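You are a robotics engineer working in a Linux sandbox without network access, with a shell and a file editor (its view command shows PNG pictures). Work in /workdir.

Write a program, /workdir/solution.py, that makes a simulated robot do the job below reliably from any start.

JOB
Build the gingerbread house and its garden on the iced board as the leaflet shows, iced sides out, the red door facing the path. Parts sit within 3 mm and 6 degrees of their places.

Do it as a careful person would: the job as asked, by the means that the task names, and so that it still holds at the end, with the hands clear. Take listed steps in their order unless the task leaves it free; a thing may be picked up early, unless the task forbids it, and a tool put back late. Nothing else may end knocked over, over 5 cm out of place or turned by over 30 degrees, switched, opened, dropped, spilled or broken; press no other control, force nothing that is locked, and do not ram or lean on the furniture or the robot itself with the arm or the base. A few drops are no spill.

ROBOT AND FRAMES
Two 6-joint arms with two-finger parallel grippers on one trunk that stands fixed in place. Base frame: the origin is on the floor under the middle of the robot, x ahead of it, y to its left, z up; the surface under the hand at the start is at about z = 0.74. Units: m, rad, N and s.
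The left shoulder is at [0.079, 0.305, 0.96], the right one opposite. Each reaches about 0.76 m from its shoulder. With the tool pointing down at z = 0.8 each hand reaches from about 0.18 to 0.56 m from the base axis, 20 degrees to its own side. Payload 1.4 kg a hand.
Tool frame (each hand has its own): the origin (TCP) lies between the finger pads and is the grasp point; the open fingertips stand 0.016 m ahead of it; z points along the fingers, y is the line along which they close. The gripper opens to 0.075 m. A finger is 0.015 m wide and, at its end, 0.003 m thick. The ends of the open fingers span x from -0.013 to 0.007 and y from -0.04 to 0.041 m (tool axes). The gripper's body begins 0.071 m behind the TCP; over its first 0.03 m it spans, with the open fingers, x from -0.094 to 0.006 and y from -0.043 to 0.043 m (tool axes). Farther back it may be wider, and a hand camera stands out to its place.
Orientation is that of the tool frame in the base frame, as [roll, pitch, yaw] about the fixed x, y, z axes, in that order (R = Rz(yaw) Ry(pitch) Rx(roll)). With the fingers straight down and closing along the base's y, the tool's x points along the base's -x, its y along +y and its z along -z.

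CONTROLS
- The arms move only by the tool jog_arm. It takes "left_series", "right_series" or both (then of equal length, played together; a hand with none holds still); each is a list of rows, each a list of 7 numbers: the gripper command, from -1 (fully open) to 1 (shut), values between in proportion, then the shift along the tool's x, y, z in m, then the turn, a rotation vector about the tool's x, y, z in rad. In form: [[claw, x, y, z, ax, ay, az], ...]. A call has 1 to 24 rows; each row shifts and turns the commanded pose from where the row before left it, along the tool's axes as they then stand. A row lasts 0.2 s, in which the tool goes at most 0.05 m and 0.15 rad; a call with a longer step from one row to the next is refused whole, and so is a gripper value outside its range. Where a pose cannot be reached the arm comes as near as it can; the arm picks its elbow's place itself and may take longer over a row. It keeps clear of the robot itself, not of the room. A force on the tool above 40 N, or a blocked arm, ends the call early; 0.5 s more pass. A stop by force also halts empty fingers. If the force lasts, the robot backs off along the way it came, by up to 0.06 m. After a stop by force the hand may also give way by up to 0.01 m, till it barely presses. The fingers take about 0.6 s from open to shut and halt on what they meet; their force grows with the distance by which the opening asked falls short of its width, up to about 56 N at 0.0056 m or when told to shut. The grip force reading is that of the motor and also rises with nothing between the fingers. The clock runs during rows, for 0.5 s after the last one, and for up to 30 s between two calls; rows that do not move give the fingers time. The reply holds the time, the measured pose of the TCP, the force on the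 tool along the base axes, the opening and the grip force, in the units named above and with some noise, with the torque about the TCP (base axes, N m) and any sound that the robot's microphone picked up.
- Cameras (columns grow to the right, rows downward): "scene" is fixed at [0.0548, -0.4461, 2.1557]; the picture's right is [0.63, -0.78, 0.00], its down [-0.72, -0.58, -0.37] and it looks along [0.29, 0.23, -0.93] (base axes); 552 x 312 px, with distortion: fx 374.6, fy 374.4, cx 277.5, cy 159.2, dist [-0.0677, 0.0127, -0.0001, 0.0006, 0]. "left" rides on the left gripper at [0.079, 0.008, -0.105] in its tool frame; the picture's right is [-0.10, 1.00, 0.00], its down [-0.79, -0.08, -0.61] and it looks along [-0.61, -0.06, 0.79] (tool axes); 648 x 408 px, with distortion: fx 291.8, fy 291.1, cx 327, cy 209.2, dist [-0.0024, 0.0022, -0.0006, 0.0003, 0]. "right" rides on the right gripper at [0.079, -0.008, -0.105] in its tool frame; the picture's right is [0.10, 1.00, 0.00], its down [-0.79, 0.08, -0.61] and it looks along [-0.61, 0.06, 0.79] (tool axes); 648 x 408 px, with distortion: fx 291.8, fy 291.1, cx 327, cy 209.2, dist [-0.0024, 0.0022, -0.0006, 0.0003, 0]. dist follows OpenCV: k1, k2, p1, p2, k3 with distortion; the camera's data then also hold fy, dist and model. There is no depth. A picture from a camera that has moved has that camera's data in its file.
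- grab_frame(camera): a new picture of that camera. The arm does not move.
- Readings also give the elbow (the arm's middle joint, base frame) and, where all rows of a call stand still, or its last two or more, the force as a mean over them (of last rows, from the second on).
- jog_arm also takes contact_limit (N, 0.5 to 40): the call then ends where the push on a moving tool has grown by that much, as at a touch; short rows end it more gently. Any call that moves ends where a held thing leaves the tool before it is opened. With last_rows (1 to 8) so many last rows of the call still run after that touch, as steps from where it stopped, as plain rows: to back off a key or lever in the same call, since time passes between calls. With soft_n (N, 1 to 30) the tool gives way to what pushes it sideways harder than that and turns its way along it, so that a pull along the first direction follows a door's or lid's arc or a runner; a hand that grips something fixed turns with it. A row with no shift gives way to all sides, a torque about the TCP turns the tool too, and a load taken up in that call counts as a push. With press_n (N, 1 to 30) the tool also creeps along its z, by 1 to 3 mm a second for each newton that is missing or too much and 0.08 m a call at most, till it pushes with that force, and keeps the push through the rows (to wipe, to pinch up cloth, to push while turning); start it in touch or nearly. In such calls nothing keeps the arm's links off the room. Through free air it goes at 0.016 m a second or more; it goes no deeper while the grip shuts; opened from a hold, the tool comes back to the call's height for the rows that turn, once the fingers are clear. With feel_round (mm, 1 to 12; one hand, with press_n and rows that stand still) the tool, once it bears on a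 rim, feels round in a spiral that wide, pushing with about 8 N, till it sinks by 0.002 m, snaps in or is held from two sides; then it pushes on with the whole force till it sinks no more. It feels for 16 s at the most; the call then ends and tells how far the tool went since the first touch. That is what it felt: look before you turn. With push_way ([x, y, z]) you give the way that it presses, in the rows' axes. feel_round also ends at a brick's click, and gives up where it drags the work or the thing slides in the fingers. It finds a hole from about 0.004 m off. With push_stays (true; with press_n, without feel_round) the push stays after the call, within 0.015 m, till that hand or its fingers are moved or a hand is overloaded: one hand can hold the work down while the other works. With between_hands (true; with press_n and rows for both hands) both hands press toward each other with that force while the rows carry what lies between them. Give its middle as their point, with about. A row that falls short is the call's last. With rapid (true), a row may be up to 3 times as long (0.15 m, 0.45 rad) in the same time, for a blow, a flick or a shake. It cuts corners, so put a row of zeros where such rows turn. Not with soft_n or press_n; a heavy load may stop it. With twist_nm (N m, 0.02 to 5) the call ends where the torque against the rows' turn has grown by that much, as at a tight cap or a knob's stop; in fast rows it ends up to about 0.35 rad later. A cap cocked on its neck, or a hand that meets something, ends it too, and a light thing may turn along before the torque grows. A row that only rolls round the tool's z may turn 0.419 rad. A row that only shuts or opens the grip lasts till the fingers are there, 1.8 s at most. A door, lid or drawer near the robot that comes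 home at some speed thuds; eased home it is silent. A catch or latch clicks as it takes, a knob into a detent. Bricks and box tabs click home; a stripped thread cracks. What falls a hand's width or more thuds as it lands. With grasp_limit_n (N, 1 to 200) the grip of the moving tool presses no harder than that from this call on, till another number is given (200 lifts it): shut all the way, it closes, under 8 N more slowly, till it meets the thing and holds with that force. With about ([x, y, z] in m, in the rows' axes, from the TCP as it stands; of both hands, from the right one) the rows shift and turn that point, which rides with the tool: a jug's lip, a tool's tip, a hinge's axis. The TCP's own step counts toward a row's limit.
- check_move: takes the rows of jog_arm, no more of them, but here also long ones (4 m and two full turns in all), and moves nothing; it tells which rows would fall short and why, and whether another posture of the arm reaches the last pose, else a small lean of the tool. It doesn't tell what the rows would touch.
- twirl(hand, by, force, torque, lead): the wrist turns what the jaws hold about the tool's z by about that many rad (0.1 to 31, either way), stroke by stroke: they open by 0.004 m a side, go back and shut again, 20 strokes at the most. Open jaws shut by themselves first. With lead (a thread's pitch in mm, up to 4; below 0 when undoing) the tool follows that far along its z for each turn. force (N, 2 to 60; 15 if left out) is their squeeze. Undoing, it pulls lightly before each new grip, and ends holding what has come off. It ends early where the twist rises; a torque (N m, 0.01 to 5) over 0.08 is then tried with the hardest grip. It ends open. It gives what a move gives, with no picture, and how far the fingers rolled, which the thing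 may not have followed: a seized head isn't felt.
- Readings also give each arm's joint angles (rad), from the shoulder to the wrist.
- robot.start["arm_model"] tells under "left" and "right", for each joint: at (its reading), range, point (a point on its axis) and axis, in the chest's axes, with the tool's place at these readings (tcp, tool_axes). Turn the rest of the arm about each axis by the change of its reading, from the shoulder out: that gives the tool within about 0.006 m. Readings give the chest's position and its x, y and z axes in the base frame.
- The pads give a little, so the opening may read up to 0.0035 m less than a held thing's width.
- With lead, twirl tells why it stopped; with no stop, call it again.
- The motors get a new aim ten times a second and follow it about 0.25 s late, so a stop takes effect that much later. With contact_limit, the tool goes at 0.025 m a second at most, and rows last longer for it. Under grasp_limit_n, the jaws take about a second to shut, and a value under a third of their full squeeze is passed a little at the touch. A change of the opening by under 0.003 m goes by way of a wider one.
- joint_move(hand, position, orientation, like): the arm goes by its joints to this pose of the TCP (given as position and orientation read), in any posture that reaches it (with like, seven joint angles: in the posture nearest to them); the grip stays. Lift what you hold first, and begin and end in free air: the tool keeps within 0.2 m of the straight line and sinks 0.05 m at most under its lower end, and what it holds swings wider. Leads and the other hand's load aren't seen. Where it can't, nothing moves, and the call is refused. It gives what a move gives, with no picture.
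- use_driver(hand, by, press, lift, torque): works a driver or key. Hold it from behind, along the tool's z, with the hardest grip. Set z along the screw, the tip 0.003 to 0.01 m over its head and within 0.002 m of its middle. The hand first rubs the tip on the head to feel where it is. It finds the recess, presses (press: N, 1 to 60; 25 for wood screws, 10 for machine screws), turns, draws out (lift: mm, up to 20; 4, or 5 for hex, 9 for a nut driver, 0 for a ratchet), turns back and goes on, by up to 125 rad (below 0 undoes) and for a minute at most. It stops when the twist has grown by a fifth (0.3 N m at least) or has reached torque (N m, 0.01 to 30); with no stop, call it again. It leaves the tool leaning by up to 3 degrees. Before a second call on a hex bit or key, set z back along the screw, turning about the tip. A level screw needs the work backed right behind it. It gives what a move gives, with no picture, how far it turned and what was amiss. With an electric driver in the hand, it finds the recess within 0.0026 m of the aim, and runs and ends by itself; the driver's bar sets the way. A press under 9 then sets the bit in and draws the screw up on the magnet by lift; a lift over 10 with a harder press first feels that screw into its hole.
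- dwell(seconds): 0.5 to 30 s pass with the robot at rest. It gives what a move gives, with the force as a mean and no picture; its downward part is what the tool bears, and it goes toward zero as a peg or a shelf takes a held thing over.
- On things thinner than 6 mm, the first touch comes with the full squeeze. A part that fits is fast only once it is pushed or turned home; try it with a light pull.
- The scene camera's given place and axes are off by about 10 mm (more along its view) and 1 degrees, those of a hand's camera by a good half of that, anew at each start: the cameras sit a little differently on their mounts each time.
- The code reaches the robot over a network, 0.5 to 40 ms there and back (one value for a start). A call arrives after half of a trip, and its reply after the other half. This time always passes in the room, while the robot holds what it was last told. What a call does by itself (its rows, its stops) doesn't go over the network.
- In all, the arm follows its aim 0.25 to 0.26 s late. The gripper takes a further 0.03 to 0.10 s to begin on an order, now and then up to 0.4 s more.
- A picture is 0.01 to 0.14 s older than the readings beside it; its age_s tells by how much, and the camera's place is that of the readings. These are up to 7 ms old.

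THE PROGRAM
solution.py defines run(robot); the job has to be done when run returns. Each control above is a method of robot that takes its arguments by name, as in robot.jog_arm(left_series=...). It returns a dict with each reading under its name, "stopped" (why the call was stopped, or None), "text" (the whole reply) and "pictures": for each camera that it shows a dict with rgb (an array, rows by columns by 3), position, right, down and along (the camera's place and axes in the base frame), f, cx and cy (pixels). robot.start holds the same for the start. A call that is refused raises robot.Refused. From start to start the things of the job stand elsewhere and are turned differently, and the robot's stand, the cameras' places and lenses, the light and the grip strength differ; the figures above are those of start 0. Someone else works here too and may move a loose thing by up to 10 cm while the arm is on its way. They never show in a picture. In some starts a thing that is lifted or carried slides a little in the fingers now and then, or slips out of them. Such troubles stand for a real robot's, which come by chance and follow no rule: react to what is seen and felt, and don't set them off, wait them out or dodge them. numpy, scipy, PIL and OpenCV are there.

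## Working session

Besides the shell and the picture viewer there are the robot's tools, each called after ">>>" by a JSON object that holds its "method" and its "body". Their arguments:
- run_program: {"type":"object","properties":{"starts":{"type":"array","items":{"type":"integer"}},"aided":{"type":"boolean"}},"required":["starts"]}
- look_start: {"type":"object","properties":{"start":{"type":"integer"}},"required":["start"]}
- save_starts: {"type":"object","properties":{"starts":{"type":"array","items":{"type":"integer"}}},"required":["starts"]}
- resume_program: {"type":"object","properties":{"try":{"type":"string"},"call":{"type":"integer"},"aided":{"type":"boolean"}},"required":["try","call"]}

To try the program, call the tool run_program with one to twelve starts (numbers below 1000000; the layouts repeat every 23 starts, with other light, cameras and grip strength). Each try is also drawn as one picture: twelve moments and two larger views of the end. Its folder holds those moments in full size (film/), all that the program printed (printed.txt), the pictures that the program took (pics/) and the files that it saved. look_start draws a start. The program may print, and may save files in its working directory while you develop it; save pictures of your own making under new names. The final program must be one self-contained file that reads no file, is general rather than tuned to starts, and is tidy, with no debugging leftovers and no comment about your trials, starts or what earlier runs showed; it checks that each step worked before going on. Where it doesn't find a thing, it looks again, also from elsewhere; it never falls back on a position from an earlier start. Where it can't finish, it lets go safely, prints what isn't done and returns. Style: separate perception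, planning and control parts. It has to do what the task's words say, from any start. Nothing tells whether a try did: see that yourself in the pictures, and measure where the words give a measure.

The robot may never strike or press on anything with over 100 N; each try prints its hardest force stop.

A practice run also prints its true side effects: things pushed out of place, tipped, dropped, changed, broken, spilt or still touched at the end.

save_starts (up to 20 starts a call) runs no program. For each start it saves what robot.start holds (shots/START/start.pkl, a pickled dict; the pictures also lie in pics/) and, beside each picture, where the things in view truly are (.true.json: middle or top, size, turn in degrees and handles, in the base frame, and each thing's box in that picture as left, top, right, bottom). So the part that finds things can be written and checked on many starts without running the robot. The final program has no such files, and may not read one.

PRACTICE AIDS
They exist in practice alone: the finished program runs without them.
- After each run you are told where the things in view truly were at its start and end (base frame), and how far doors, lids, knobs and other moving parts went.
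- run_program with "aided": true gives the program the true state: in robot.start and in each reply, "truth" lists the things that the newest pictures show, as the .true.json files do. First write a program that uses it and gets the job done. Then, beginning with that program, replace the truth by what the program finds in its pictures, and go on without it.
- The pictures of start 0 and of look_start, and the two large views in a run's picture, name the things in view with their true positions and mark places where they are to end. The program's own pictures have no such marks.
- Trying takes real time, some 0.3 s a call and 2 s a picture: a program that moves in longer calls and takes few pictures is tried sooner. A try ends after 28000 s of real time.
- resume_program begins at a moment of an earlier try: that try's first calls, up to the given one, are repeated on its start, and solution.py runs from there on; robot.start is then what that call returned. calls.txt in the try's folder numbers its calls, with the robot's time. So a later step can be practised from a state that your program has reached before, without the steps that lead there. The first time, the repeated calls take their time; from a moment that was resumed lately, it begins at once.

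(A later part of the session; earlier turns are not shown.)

```bash
cd /workdir && cat src/30_kit.py && cat src/62_paths.py
```

```text
# ============================================================================
# The kit: its pieces, their places in the racks and on the board
# ============================================================================
# A piece stands in its x-z plane with its iced side towards -y. The board's and
# the racks' frames lie in the middle of their tops, x to the right, y away.

THICK = 6.7
SLOT = 7.7
STRIPE = 9.19
TENON = 11.3
APEX = 107.8
SWEET = (2.37, 2.2)
BOARD_Z, RACK_Z = 0.765, 0.758


def slab(shape, x0, z0, x1, z1, lean=0.0):
    shape.block((x0, -THICK / 2, z0), (x1, THICK / 2, z1), lean * DEG)


def gable_shape(door):
    def on_slope(run, rise):
        return (run + rise) * 0.5 ** 0.5, APEX + (rise - run) * 0.5 ** 0.5

    shape = Shape()
    shape.panel(mirrored([
        (25, -TENON), (25, 0), (57.8, 0), (57.8, APEX - 57.8), (47.1, APEX - 47.1), (47.1, 28.8),
        (37.5, 28.8), (37.5, APEX - 37.5), on_slope(37.15, 0), on_slope(37.15, 6), on_slope(35.9, 11.5),
        on_slope(25.3, 11.5), on_slope(24.05, 6), on_slope(24.05, 0), (0, APEX)]))
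    shape.pipe([(-31.4, 69.3), (0, 100.5), (31.4, 69.3)], 1.6, 1.6)
    if door:
        doorway = np.r_[[(13, 3.5)], arc(0, 29.9, 13, None, 0, 180, 9), [(-13, 3.5)]]
        shape.ice(doorway, "red")
        shape.pipe(doorway, 2.1, 1.6)
        shape.pipe(arc(0, 68.35, 9.05, None, 0, 359.9, 13), 3.2, 1.9, "green")
        for k, paint in enumerate(("red", "green", "yellow", "red")):
            for side in (-1, 1):
                shape.sweet(side * 23.5, 10 + 11.9 * k, paint, *SWEET)
        shape.sweet(7.05, 19.3, "yellow", 2, 2.2)
    else:
        shape.ice(arc(0, 48.05, 16.1, count=18), "pane")
        for line in (arc(0, 48.05, 16.1, None, 0, 359.9, 19),
                     [(-16.1, 48.05), (16.1, 48.05)], [(0, 31.95), (0, 64.15)]):
            shape.pipe(line, 2.1, 1.6)
        for k in range(-2, 3):
            shape.sweet(12.1 * k, 13.7, "icing", *SWEET)
    slab(shape, -57.8, 0, 57.8, 28.8)
    slab(shape, -37.5, 28.8, 37.5, APEX - 37.5)
    peak = APEX * 0.5 ** 0.5
    slab(shape, -peak, peak - 53, 53 - peak, peak, 45)
    slab(shape, 24 - peak, peak, 37.2 - peak, peak + 11.5, 45)
    slab(shape, peak - 37.2, peak, peak - 24, peak + 11.5, -45)
    slab(shape, -57.8, 28.8, -47.1, 60)
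    slab(shape, 47.1, 28.8, 57.8, 60)
    slab(shape, -25, -TENON, 25, 0)
    return shape.finish()


def wall_shape():
    shape = Shape()
    shape.panel(mirrored([(35.6, 0), (35.6, 31.5), (44.9, 31.5), (44.9, 0), (55.9, 0), (55.9, 58)]))
    for x in (-16.15, 16.15):
        shape.ice(rectangle(x - 8.9, 18.2, x + 8.9, 37.8), "pane")
        for k in (-1, 0, 1):
            shape.pipe([(x + 8.9 * k, 17.5), (x + 8.9 * k, 38.5)], 2.1, 1.6)
            shape.pipe([(x - 9.6, 28 + 9.8 * k), (x + 9.6, 28 + 9.8 * k)], 2.1, 1.6)
    slab(shape, -55.9, 0, 55.9, 58)
    return shape.finish()


def roof_shape():
    shape = Shape()
    shape.panel(rectangle(-62, 0, 62, 88), [rectangle(35.2 * k, 49.2, 45.3 * k, 65.6) for k in (-1, 1)])
    for z, paint, count in ((79.7, "green", 6), (62.55, "red", 3), (44.5, "yellow", 6),
                            (29.6, "green", 6), (15.2, "red", 6)):
        for x in 19.16 * (np.arange(count) - (count - 1) / 2):
            shape.pipe(arc(x, z, 9.85, 10.0, 180, 360, 7), 1.6, 1.6)
            shape.sweet(x, z - 2.2, paint, *SWEET)
    slab(shape, -62, 0, 62, 88)
    return shape.finish()


def tree_shape(crown, paint, sweets, sweet_paints):
    shape = Shape()
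    height = crown[-1][1]
    shape.panel(mirrored([(8, -TENON), (8, 0)] + crown[:-1] + [(1.45, height)]))
    shape.ice(inset(mirrored(crown[:-1] + [(0, height + 2.4)]), 1.6), paint)
    for (x, z), sweet_paint in zip(sweets, itertools.cycle(sweet_paints)):
        shape.sweet(x, z, sweet_paint, *SWEET)
    for (wide, low), (_, high) in zip(crown[::2], crown[1::2]):
        slab(shape, -wide, low, wide, (low + high) / 2)
        slab(shape, -0.7 * wide, (low + high) / 2, 0.7 * wide, high)
    slab(shape, -8, -TENON, 8, 0)
    return shape.finish()


def fence_shape():
    shape = Shape()
    shape.panel(mirrored([(18, -TENON), (18, 0), (30, 0), (30, 24.6), (22.5, 32.35),
                          (15, 24.6), (7.5, 32.35), (0, 24.6)]))
    for z in (8.7, 19.8):
        shape.pipe([(-27.2, z), (27.2, z)], 1.6, 1.6)
    for k in (-3, -1, 1, 3):
        shape.pipe([(7.55 * k, 3.7), (7.55 * k, 28.5)], 2.1, 1.6)
    slab(shape, -30, 0, 30, 32.4)
    slab(shape, -18, -TENON, 18, 0)
    return shape.finish()


def cane_shape():
    shape = Shape()
    angle = np.r_[0, np.linspace(0, np.pi, 9), np.pi]
    sides = np.c_[np.cos(angle), 0 * angle, -np.sin(angle)]
    hubs = np.c_[np.full(11, 10.06), np.zeros(11), np.r_[-12, np.full(9, 52.1), 50.2]]
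    shape.candy(hubs - 10.06 * sides, sides, 3.85, 16.3)
    shape.block((-3.9, -3.9, -12), (3.9, 3.9, 50))
    shape.block((-3.9, -3.9, 50), (24, 3.9, 66))
    return shape.finish()


def stick_shape():
    shape = Shape()
    shape.candy(np.array([(-60, 0, 0), (60, 0, 0)]), [(0, 0, -1)] * 2, 5.4, 17.2)
    shape.block((-60, -5.4, -5.4), (60, 5.4, 5.4))
    return shape.finish()


def socket(kind, x, y):
    """Outline of the hole that a piece stands in."""
    if kind == "cane":
        return arc(x, y, 4.2, count=14)
    half = {"gable": 25.8, "wall": 56.5, "roof": 62.6, "tree": 8.5, "fence": 18.6}[kind.split()[-1]]
    return rectangle(x - half, y - SLOT / 2, x + half, y + SLOT / 2)


def board_shape():
    shape = Shape()
    shape.box((-137, -122, -25), (137, 122, -13), "slate")
    shape.loft([lying(rectangle(i - 125, i - 110, 125 - i, 110 - i), z)
                for i, z in ((0, -13), (0, -1.55), (1.55, 0))], "snow")
    shape.block((-125, -110, -13), (125, 110, 0))
    for place in leaflet_steps():
        if place.kind not in ("wall", "roof", "stick"):
            shape.face([lying(socket(place.kind, *place.pose[:2, 3] / MM), 0.05)], "hole")
    for k in range(6):
        shape.face([lying(arc(3 * (-1) ** k, -21 - 15.57 * k, 5.8, count=14), 0.4)], "button")
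    return shape.finish()


def rack_shape(name):
    shape, half_length = Shape(), 145 if name == "panel rack" else 120
    shape.box((-half_length, -75, -18), (half_length, 75, 0), "wood")
    for kind, seat in RACKS[name]:
        if kind != "stick":
            shape.face([lying(socket(kind, *seat[:2, 3] / MM), 0.05)], "slot")
    for x in (-40, 40) if name == "garden rack" else ():
        for near, far, top in ((40.9, 45.9, 13), (45.9, 58.9, 8.2), (58.9, 63.9, 13)):
            shape.box((x - 4, near, 0), (x + 4, far, top), "wood")
    return shape.finish()


def leaflet_shape():
    shape = Shape()
    shape.box((-200, -1, 0), (200, 1, 286), "snow", solid=False)
    shape.block((-210, -5, 0), (210, 40, 296))
    return shape.finish()


def at(x, y, z=0.0, yaw=0.0):
    return shift(x * MM, y * MM, z * MM) @ turn(z=yaw * DEG)


def roof_place(side):
    return at(0, 35.55, APEX, 90 * side) @ turn(x=-45 * DEG) @ at(0, -THICK / 2, -88)


SHAPES = {
    "door gable": gable_shape(True), "window gable": gable_shape(False),
    "wall": wall_shape(), "roof": roof_shape(), "stick": stick_shape(),
    "cane": cane_shape(), "fence": fence_shape(),
    "tall tree": tree_shape(
        [(26.4, 0), (10.3, 29.1), (20.1, 29.1), (6, 54.1), (13.2, 54.1), (0, 78.4)], "green",
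        [(0, 60.5), (5.8, 40.8), (-6.7, 36), (0, 23.5), (10.6, 11.6), (-11.9, 9.5)], ("yellow", "red")),
    "small tree": tree_shape(
        [(20.7, 0), (8.3, 21.4), (15.9, 21.4), (4.9, 40), (10.4, 40), (0, 57.8)], "icing",
        [(0, 45.3), (4.7, 30.9), (-5.4, 27.3), (0, 18.2), (8.5, 9.3), (-9.7, 7.5)], ("blue",))}

JOINTS = {kind: np.array(spots) * MM for kind, spots in {  # where a piece meets the others
    "door gable": [(-25, 0, -TENON), (25, 0, -TENON)], "window gable": [(-25, 0, -TENON), (25, 0, -TENON)],
    "wall": [(-40, 0, 15), (40, 0, 15)], "roof": [(-40, 0, 57), (40, 0, 57)],
    "stick": [(-50, 0, 0), (50, 0, 0)], "cane": [(0, 0, -12)], "fence": [(-18, 0, -TENON), (18, 0, -TENON)],
    "tall tree": [(-8, 0, -TENON), (8, 0, -TENON)], "small tree": [(-8, 0, -TENON), (8, 0, -TENON)]}.items()}

CANDY = ("cane", "stick")

HOUSE = {  # the height at which the gables hold each part of the house
    "door gable": 0.0, "window gable": 0.0, "wall": 0.03, "roof": 0.09, "stick": 0.09}

RACKS = {
    "panel rack": [
        ("door gable", at(-71.4, 54.2, 0.5)), ("window gable", at(71.4, 54.2, 0.5)),
        ("roof", at(-71.4, 0, -11.5)), ("roof", at(71.4, 0, -11.5)),
        ("wall", at(-71.4, -54.2, -12)), ("wall", at(71.4, -54.2, -12))],
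    "garden rack": [
        ("tall tree", at(-77.5, 2.3)), ("small tree", at(-3.5, 2.3)),
        ("fence", at(-79.8, -51.8, 0.5)), ("fence", at(-1.4, -51.8, 0.5)),
        ("cane", at(52.7, -52, -1.3) @ turn(y=0.05)), ("cane", at(62.7, 2, -1.3) @ turn(y=0.05)),
        ("stick", at(0, 52.4, 13.6))]}


class Place:
    """Where a piece goes on the board or in a rack, and the straight way by which it gets there."""

    def __init__(self, support, name, kind, pose, way=(0, 0, 1), depth=TENON, mouth=None):
        self.support, self.name, self.kind, self.pose = support, name, kind, pose
        self.way = np.array(way) / norm(way)
        self.depth = depth * MM  # this far back along its way, the piece is clear of all
        self.mouth = (mouth or depth) * MM  # and from here on it is guided
        self.drop = 0.006 if kind == "stick" else 0.0  # a groove leaves no room for the fingers
        self.loose = kind in ("roof", "stick")  # these are not centred by what they rest on
        self.piece = None
        self.upright, self.lean = self, 0.0

    def ways_in(self):
        """A gable that the hand cannot hold upright over its slot may go in leaning."""
        leans = (12, 15, 18) if "gable" in self.kind and self.support.name == "board" else ()
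        return [self] + [self.leaning(lean * DEG) for lean in leans]

    def leaning(self, lean):
        """This place, with the piece wedged in the mouth of its slot and leaning towards the robot."""
        sunk, foot = (SLOT - THICK * np.cos(lean)) / np.sin(lean) + 1, shifts(self.pose[:3, 3])
        pose = (foot @ at(0, 0.3 - SLOT / 2) @ turn(x=lean) @ at(0, THICK / 2, TENON - sunk)
                @ inverse(foot) @ self.pose)
        place = Place(self.support, self.name, self.kind, pose, pose[:3, 2], sunk)
        place.upright, place.lean = self, lean
        return place

    def turned(self, yaw):
        return Place(self.support, self.name, self.kind, shifts(self.pose[:3, 3]) @ turn(z=yaw))

    def poses(self):
        """All poses, alike to look at, in which the piece may be let go."""
        pose = shifts(self.way * self.drop) @ self.pose
        if self.kind != "stick":
            return pose[None]
        return np.array([pose @ turn(z=flip) @ turn(x=roll * DEG)
                         for flip in (0, np.pi) for roll in range(0, 360, 15)])

    def miss(self, piece):
        """From where the middle of a piece belongs to where it is, in the support's axes."""
        return apply(inverse(self.support.pose), piece.middle) - apply(self.pose, piece.shape.middle)

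    def holds(self, piece, tolerance=0.003):
        pose = inverse(self.support.pose) @ piece.pose
        turned = norm(offset(self.pose, pose)[3:])
        if self.kind == "stick":
            turned = np.arccos(min(abs(self.pose[:3, 0] @ pose[:3, 0]), 1))
        return piece.name == self.kind and norm(self.miss(piece)) < tolerance and turned < tolerance * 35

    def props(self, piece):
        """Whether the piece is a gable that has its foot in this place and leans towards the robot."""
        pose, feet = inverse(self.support.pose) @ piece.pose, JOINTS[self.kind]
        return (piece.name == self.kind and "gable" in self.kind and pose[1, 2] < -2 * DEG
                and np.abs(apply(pose, feet) - apply(self.pose, feet)).max() < 0.009)

    def bears(self, piece):
        """Whether the piece is down in this place, if not quite true."""
        return self.props(piece) or self.holds(piece, 0.007) and self.miss(piece) @ self.way < 0.0025


def leaflet_steps(board=None):
    return [Place(board, *step) for step in (
        ("back gable", "window gable", at(0, 75.8, 0, 180)),
        ("front gable", "door gable", at(0, -4.7)),
        ("left wall", "wall", at(-42.25, 35.55, 0, -90), (0, 0, 1), 71, 29.5),
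        ("right wall", "wall", at(42.25, 35.55, 0, 90), (0, 0, 1), 71, 29.5),
        ("left roof", "roof", roof_place(-1), (-1, 0, 1)),
        ("right roof", "roof", roof_place(1), (1, 0, 1)),
        ("ridge", "stick", at(0, 35.55, 115.4, 90), (0, 0, 1), 2),
        ("left cane", "cane", at(-34.25, -54.05, -1, 180)),
        ("right cane", "cane", at(34.25, -54.05, -1)),
        ("left tree", "tall tree", at(-88.6, -45)),
        ("right tree", "small tree", at(88.6, -45)),
        ("left fence", "fence", at(-58.25, -92.3)),
        ("right fence", "fence", at(58.25, -92.3)))]


def finger_shape(side):
    """A finger in the tool's axes; the inside of its tip lies at y = 0."""
    shape = Shape()
    z = np.array([-44.6, -32.9, -15.1, 13.8])
    front, back = np.full(4, 8.5), np.array([-65.2, -48.4, -33.1, -5.2])
    inner, outer = (z[-1] - z) * 0.057, np.array([20.3, 15.6, 7.9, 2.4])
    a, b, c, d = (np.c_[x, side * y, z] for x, y in
                  ((front, inner), (front, outer), (back, outer), (back, inner)))
    faces = [np.r_[b, a[::-1]], np.r_[a, d[::-1]], [a[-1], b[-1], c[-1], d[-1]]]
    faces += [[p[i], p[i + 1], q[i + 1], q[i]] for p, q in ((c, b), (d, c)) for i in range(3)]
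    for face in faces:
        shape.face([np.array(face)[::side]], "metal")

    def span(x0, x1, y0, y1, z0, z1):
        return (x0, min(side * y0, side * y1), z0), (x1, max(side * y0, side * y1), z1)

    shape.box(*span(-92, 9.5, 1, 26.5, -70, -43.7), "hidden")
    shape.box(*span(-92, 9.5, -33.5, 27.5, -77.5, -69), "hidden", solid=False)
    shape.block(*span(-6, 8.5, 0, 5, 2, 15.5))
    shape.block(*span(-17, 8.5, 1, 8.5, -14, 2))
    shape.block(*span(-32, 8.5, 2, 14, -28, -14))
    shape.block(*span(-48, 8.5, 2, 20, -44, -28))
    shape.block(*span(-15, -1, 0.5, 8, -35, 6.5), 44 * DEG)
    shape.block(*span(-11, 5, 2, 20, -85, -35), 48 * DEG)
    return shape.finish()


def palm_shape():
    """The gripper's body, its motor and its camera."""
    shape = Shape()
    shape.box((-94, -48, -101), (7, 48, -75), "hidden")
    shape.box((-75, -31, -205), (-13, 31, -101), "hidden")
    shape.box((-13, -14, -135), (68, 14, -105), "hidden")
    shape.box((68, -22, -132), (100, 22, -98), "hidden")
    return shape.finish()


def wake_shape():
    """The room behind a hand: for its wrist however bent, and for drawing back."""
    shape = Shape()
    shape.box((-119, -75, -300), (31, 75, -130), "hidden")
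    shape.block((-94, -48, -130), (7, 48, -101))
    shape.block((31, -24, -192), (104, 24, -96))
    return shape.finish()


def link_shapes():
    """Upper arm, forearm and wrist; the robot wants extra room round the elbow."""
    upper, fore, wrist = Shape(), Shape(), Shape()
    upper.box((-35, -40, -35), (35, 40, 299), "hidden")
    fore.box((-35, -35, 5), (275, 35, 95), "hidden")
    fore.block((-75, -75, -50), (75, 75, 135))
    wrist.box((-31, -35, -40), (105, 35, 80), "hidden")
    return [shape.finish() for shape in (upper, fore, wrist)]


class Stuck(Exception):
    """A step did not work out."""


REST = np.array([-0.25, -0.3, 1.5, 1.45, np.pi / 2, -0.25])
HAND_SPOTS = np.array([(0, 0, 0.03, 1), (0.09, 0, -0.11, 1), (-0.09, 0, -0.08, 1)])


def detours(arm, joints):
    """Postures near the given one, from which the hand has more room."""
    tool = arm.frames(joints)[-1]
    inward = (arm.foot - tool)[:3, 3] * (1, 1, 0)
    up, back, inward = np.array([0, 0, 1.0]), -tool[:3, 2], inward / norm(inward)
    aside = np.cross(up, inward)
    steps = [0.04 * up, 0.04 * back, 0.09 * up, 0.09 * back, 0.06 * up + 0.03 * inward,
             0.13 * up + 0.07 * inward, 0.06 * up + 0.1 * inward, 0.07 * (up + back), 0.15 * up,
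             0.07 * up + 0.04 * (inward + aside), 0.07 * up + 0.04 * (inward - aside),
             0.02 * up + 0.05 * inward, 0.03 * (up + inward + aside), 0.03 * (up + inward - aside)]
    postures = arm.solve(shifts(np.array(steps)) @ tool)
    return list(postures[margin(postures) > min(margin(joints) - 0.02, 0.03)])


def look_out(world, arm, tool, support):
    """A posture over a tool pose, high enough to miss these things even if they were moved."""
    top = max(apply(body.pose, body.shape.corners)[:, 2].max() for body in world.on(support))
    layer = Boxes(shift(0.5, 0, top - 0.2)[None], np.array([(0.6, 1.0, 0.2)]))
    joints = arm.solve(tool)
    postures = np.array([joints] + detours(arm, joints))
    moved = np.linalg.norm(arm.frames(postures)[-1][:, :3, 3] - tool[:3, 3], axis=1)
    merit = (np.minimum(arm.boxes(postures).gap(layer), 0.012) - 0.05 * moved
             + np.minimum(arm.boxes(postures).gap(world.obstacles()), 0.015)
             + 0.1 * np.minimum(margin(postures), 0.05))
    return postures[merit.argmax()]


def joint_line(a, b, step):
    return np.linspace(a, b, int(np.abs(b - a).max() / step) + 2)


def find_path(world, arm, goal, least_gap=0.003):
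    """Postures to pass on the way to the goal, with as little time near things as can be; or None."""
    obstacles, ends = world.around(arm), np.array([arm.joints, goal])
    end_gaps, end_points = arm.boxes(ends).gap(obstacles), arm.frames(ends)[-1][:, :3, 3]
    leaving, arriving = ([tuple(posture) for posture in [end] + detours(arm, end)] for end in ends)
    halfways = [REST, (ends[0] + REST) / 2, (goal + REST) / 2] + [np.r_[end[0], REST[1:5], goal[5]] for end in ends]

    @functools.lru_cache(maxsize=None)
    def risk(a, b):
        line = joint_line(np.array(a), np.array(b), 0.035)
        gaps, tools = arm.boxes(line).gap(obstacles), arm.frames(line)[-1]
        travelled = np.linalg.norm(tools[:, None, :3, 3] - end_points, axis=2)
        wanted = np.minimum((end_gaps - 0.3 * np.abs(end_gaps) + 0.05 * travelled).min(axis=1), 0.008)
        if np.any(gaps < np.minimum(wanted, least_gap)):
            return np.inf
        steps = np.linalg.norm(np.diff(tools[:, :3] @ HAND_SPOTS.T, axis=0), axis=1).max(axis=1)
        danger = np.exp(-np.maximum(gaps, 0) / 0.008) - np.exp(-5)
        return 60 * steps @ (danger[1:] + danger[:-1]) + 20 * np.any(gaps < wanted)

    trails = []
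    for first, last, halfway in itertools.product(leaving, arriving, [None] + halfways):
        trail = [first, last] if halfway is None else [first, tuple(halfway), last]
        length = np.abs(np.diff([leaving[0]] + trail + [arriving[0]], axis=0)).max(axis=1)
        trails.append((risk(leaving[0], first) + risk(last, arriving[0]) + np.sum(length + 0.1 * (length > 0)), trail))
    least, best = np.inf, None
    for cost, trail in sorted(trails):
        if cost + 0.2 >= least:
            break
        for a, b in zip(trail, trail[1:]):
            cost += risk(a, b) if cost < least else 0
        if cost < least:
            least, best = cost, [np.array(posture) for posture in trail + [arriving[0]]]
    return best


def looking_at(arm, point, distances, off_centre):
    """Tool poses from which the hand's camera sees a point past the fingers."""
    draws = np.random.default_rng(0).uniform(-1, 1, (6, 4000))
    azimuth, height, below, aside, roll = (np.array([0, 39, 11, 0, 0])[:, None] + draws[:5] * np.array(
        [180, 31, 0.5 * off_centre, off_centre, 60])[:, None]) * DEG
    distance = np.interp(draws[5], (-1, 1), distances)
    level = frame(rotation=[[0, 0, 1], [1, 0, 0], [0, 1, 0]])
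    cameras = (shifts(point) @ turns(2, azimuth) @ turns(1, height) @ level
               @ shifts(np.outer(distance, (0, 0, -1))) @ turns(2, roll) @ turns(0, -below) @ turns(1, aside))
    return cameras @ inverse(arm.camera.local)


def overviews(world, arm, spot, distance, count=3):
    """Easy postures, high over the table, from which the hand sees a spot from different sides."""
    tools = looking_at(arm, spot, (distance, distance + 0.09), 8)
    postures = arm.solve(tools)
    eyes = (tools @ arm.camera.local)[:, :3, 3]
    rank = (0.3 * np.abs(postures - REST).sum(axis=1) - np.minimum(margin(postures), 0.4)
            + 3 * np.linalg.norm(eyes - spot, axis=1))
    rank[(tools[:, 2, 3] < 0.92) | (margin(postures) < 0.05)] = np.inf
    able = np.flatnonzero(np.isfinite(rank))
    if len(able):
        rank[able[arm.boxes(postures[able]).gap(world.obstacles()) < 0.02]] = np.inf
    chosen = []
    while len(chosen) < count and np.isfinite(rank).any():
        chosen.append(rank.argmin())
        rank[np.linalg.norm(eyes - eyes[chosen[-1]], axis=1) < 0.12] = np.inf
    return list(postures[chosen])


def sharpness(world, arm, piece, reference):
    """What the arm's picture would tell of the piece's pose relative to the reference bodies."""
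    edges = Edges(arm.sight.but(bodies=world.bodies()), [piece] + reference, 2)
    spreads = [np.linalg.inv(4 * edges.information(bodies, piece.pose) + np.diag(np.repeat(sigma, 3) ** -2.0))
               for bodies, sigma in (([piece], (0.01, 0.1)), (reference, (0.002, 0.005)))]
    return np.linalg.inv(spreads[0] + spreads[1] * bool(reference))


def viewpoint(world, arm, piece, reference, spots, keep_out, known, avoid):
    """Postures from which the arm sees where the given spots of a piece are, best first."""
    point = apply(piece.pose, spots.mean(axis=0))
    postures = np.r_[arm.joints[None], arm.solve(looking_at(arm, point, (0.16, 0.36), 22))]
    postures = postures[margin(postures) > 0.1]
    gaps = np.minimum(arm.boxes(postures).gap(world.obstacles()), arm.boxes(postures).gap(keep_out) - 0.01)
    postures = postures[gaps > 0.02]
    eyes = (arm.frames(postures)[-1] @ arm.camera.local)[:, :3, 3]
    effort = 0.1 * np.abs(postures - arm.joints).max(axis=1) + 0.1 / margin(postures)
    effort[np.all(postures == arm.joints, axis=1)] = 0
    for eye in avoid:
        effort += 5 * (np.linalg.norm(eyes - eye, axis=1) < 0.07)
    levers = np.vstack([np.c_[np.eye(3), np.cross(np.eye(3), spot).T] for spot in spots])

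    def blur(information):
        return np.sqrt(np.trace(levers @ np.linalg.inv(information) @ levers.T) / len(spots))

    rank, choices = effort + 4 * np.linalg.norm(eyes - point, axis=1), []
    for _ in range(min(36, len(postures))):
        index = rank.argmin()
        with arm.supposed(postures[index]):
            remaining = blur(known + sharpness(world, arm, piece, reference))
        if remaining < 0.85 * blur(known):
            choices.append((remaining * (1 + 0.4 * effort[index]), index))
        rank += 1.2 * np.exp(-np.sum((eyes - eyes[index]) ** 2, axis=1) / 0.05 ** 2)
    return [postures[index] for _, index in sorted(choices)]


def resting_spots(world, arm):
    """Postures in which the held piece all but touches a free spot of the table, best first."""
    spots = np.array([(x, y * arm.side, 0) for x in (0.27, 0.33, 0.4) for y in (0.05, 0.15, 0.25, 0.35, 0.5)])
    tools = (shifts(spots)[:, None] @ TURNINGS[TURNINGS[:, 2, 2] < -0.4]).reshape(-1, 4, 4)
    poses = tools @ arm.held.local
    tools[:, 2, 3] = TABLE_Z + 0.005 - (poses[:, 2, :3] @ arm.held.shape.corners.T + poses[:, 2, 3:]).min(axis=1)
    postures = arm.solve(tools)
    postures = postures[margin(postures) > 0.1]
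    things = Boxes.join([body.boxes() for body in world.things() if body is not arm.held])
    gaps = np.minimum(arm.boxes(postures).gap(things), 4 * arm.boxes(postures, load=False).gap(FURNITURE))
    return postures[np.argsort(-gaps)[:3]]


def opening_to_leave(world, arm):
    """The opening at which the fingers are drawn back with the most room to all sides."""
    obstacles = world.around(arm)
    openings = np.minimum(arm.width + np.array([LEEWAY, 0.01, 0.014, 0.018, 0.024, 0.03]), FULL_OPENING)
    tools = arm.tool.pose @ shifts(np.outer(np.linspace(0, STAND_OFF, 6), (0, 0, -1)))
    gaps = [finger_boxes(tools, opening).gap(obstacles, 0.012) for opening in openings]
    return openings[np.argmax(np.min(gaps, axis=1) + 0.3 * np.mean(gaps, axis=1))]
```

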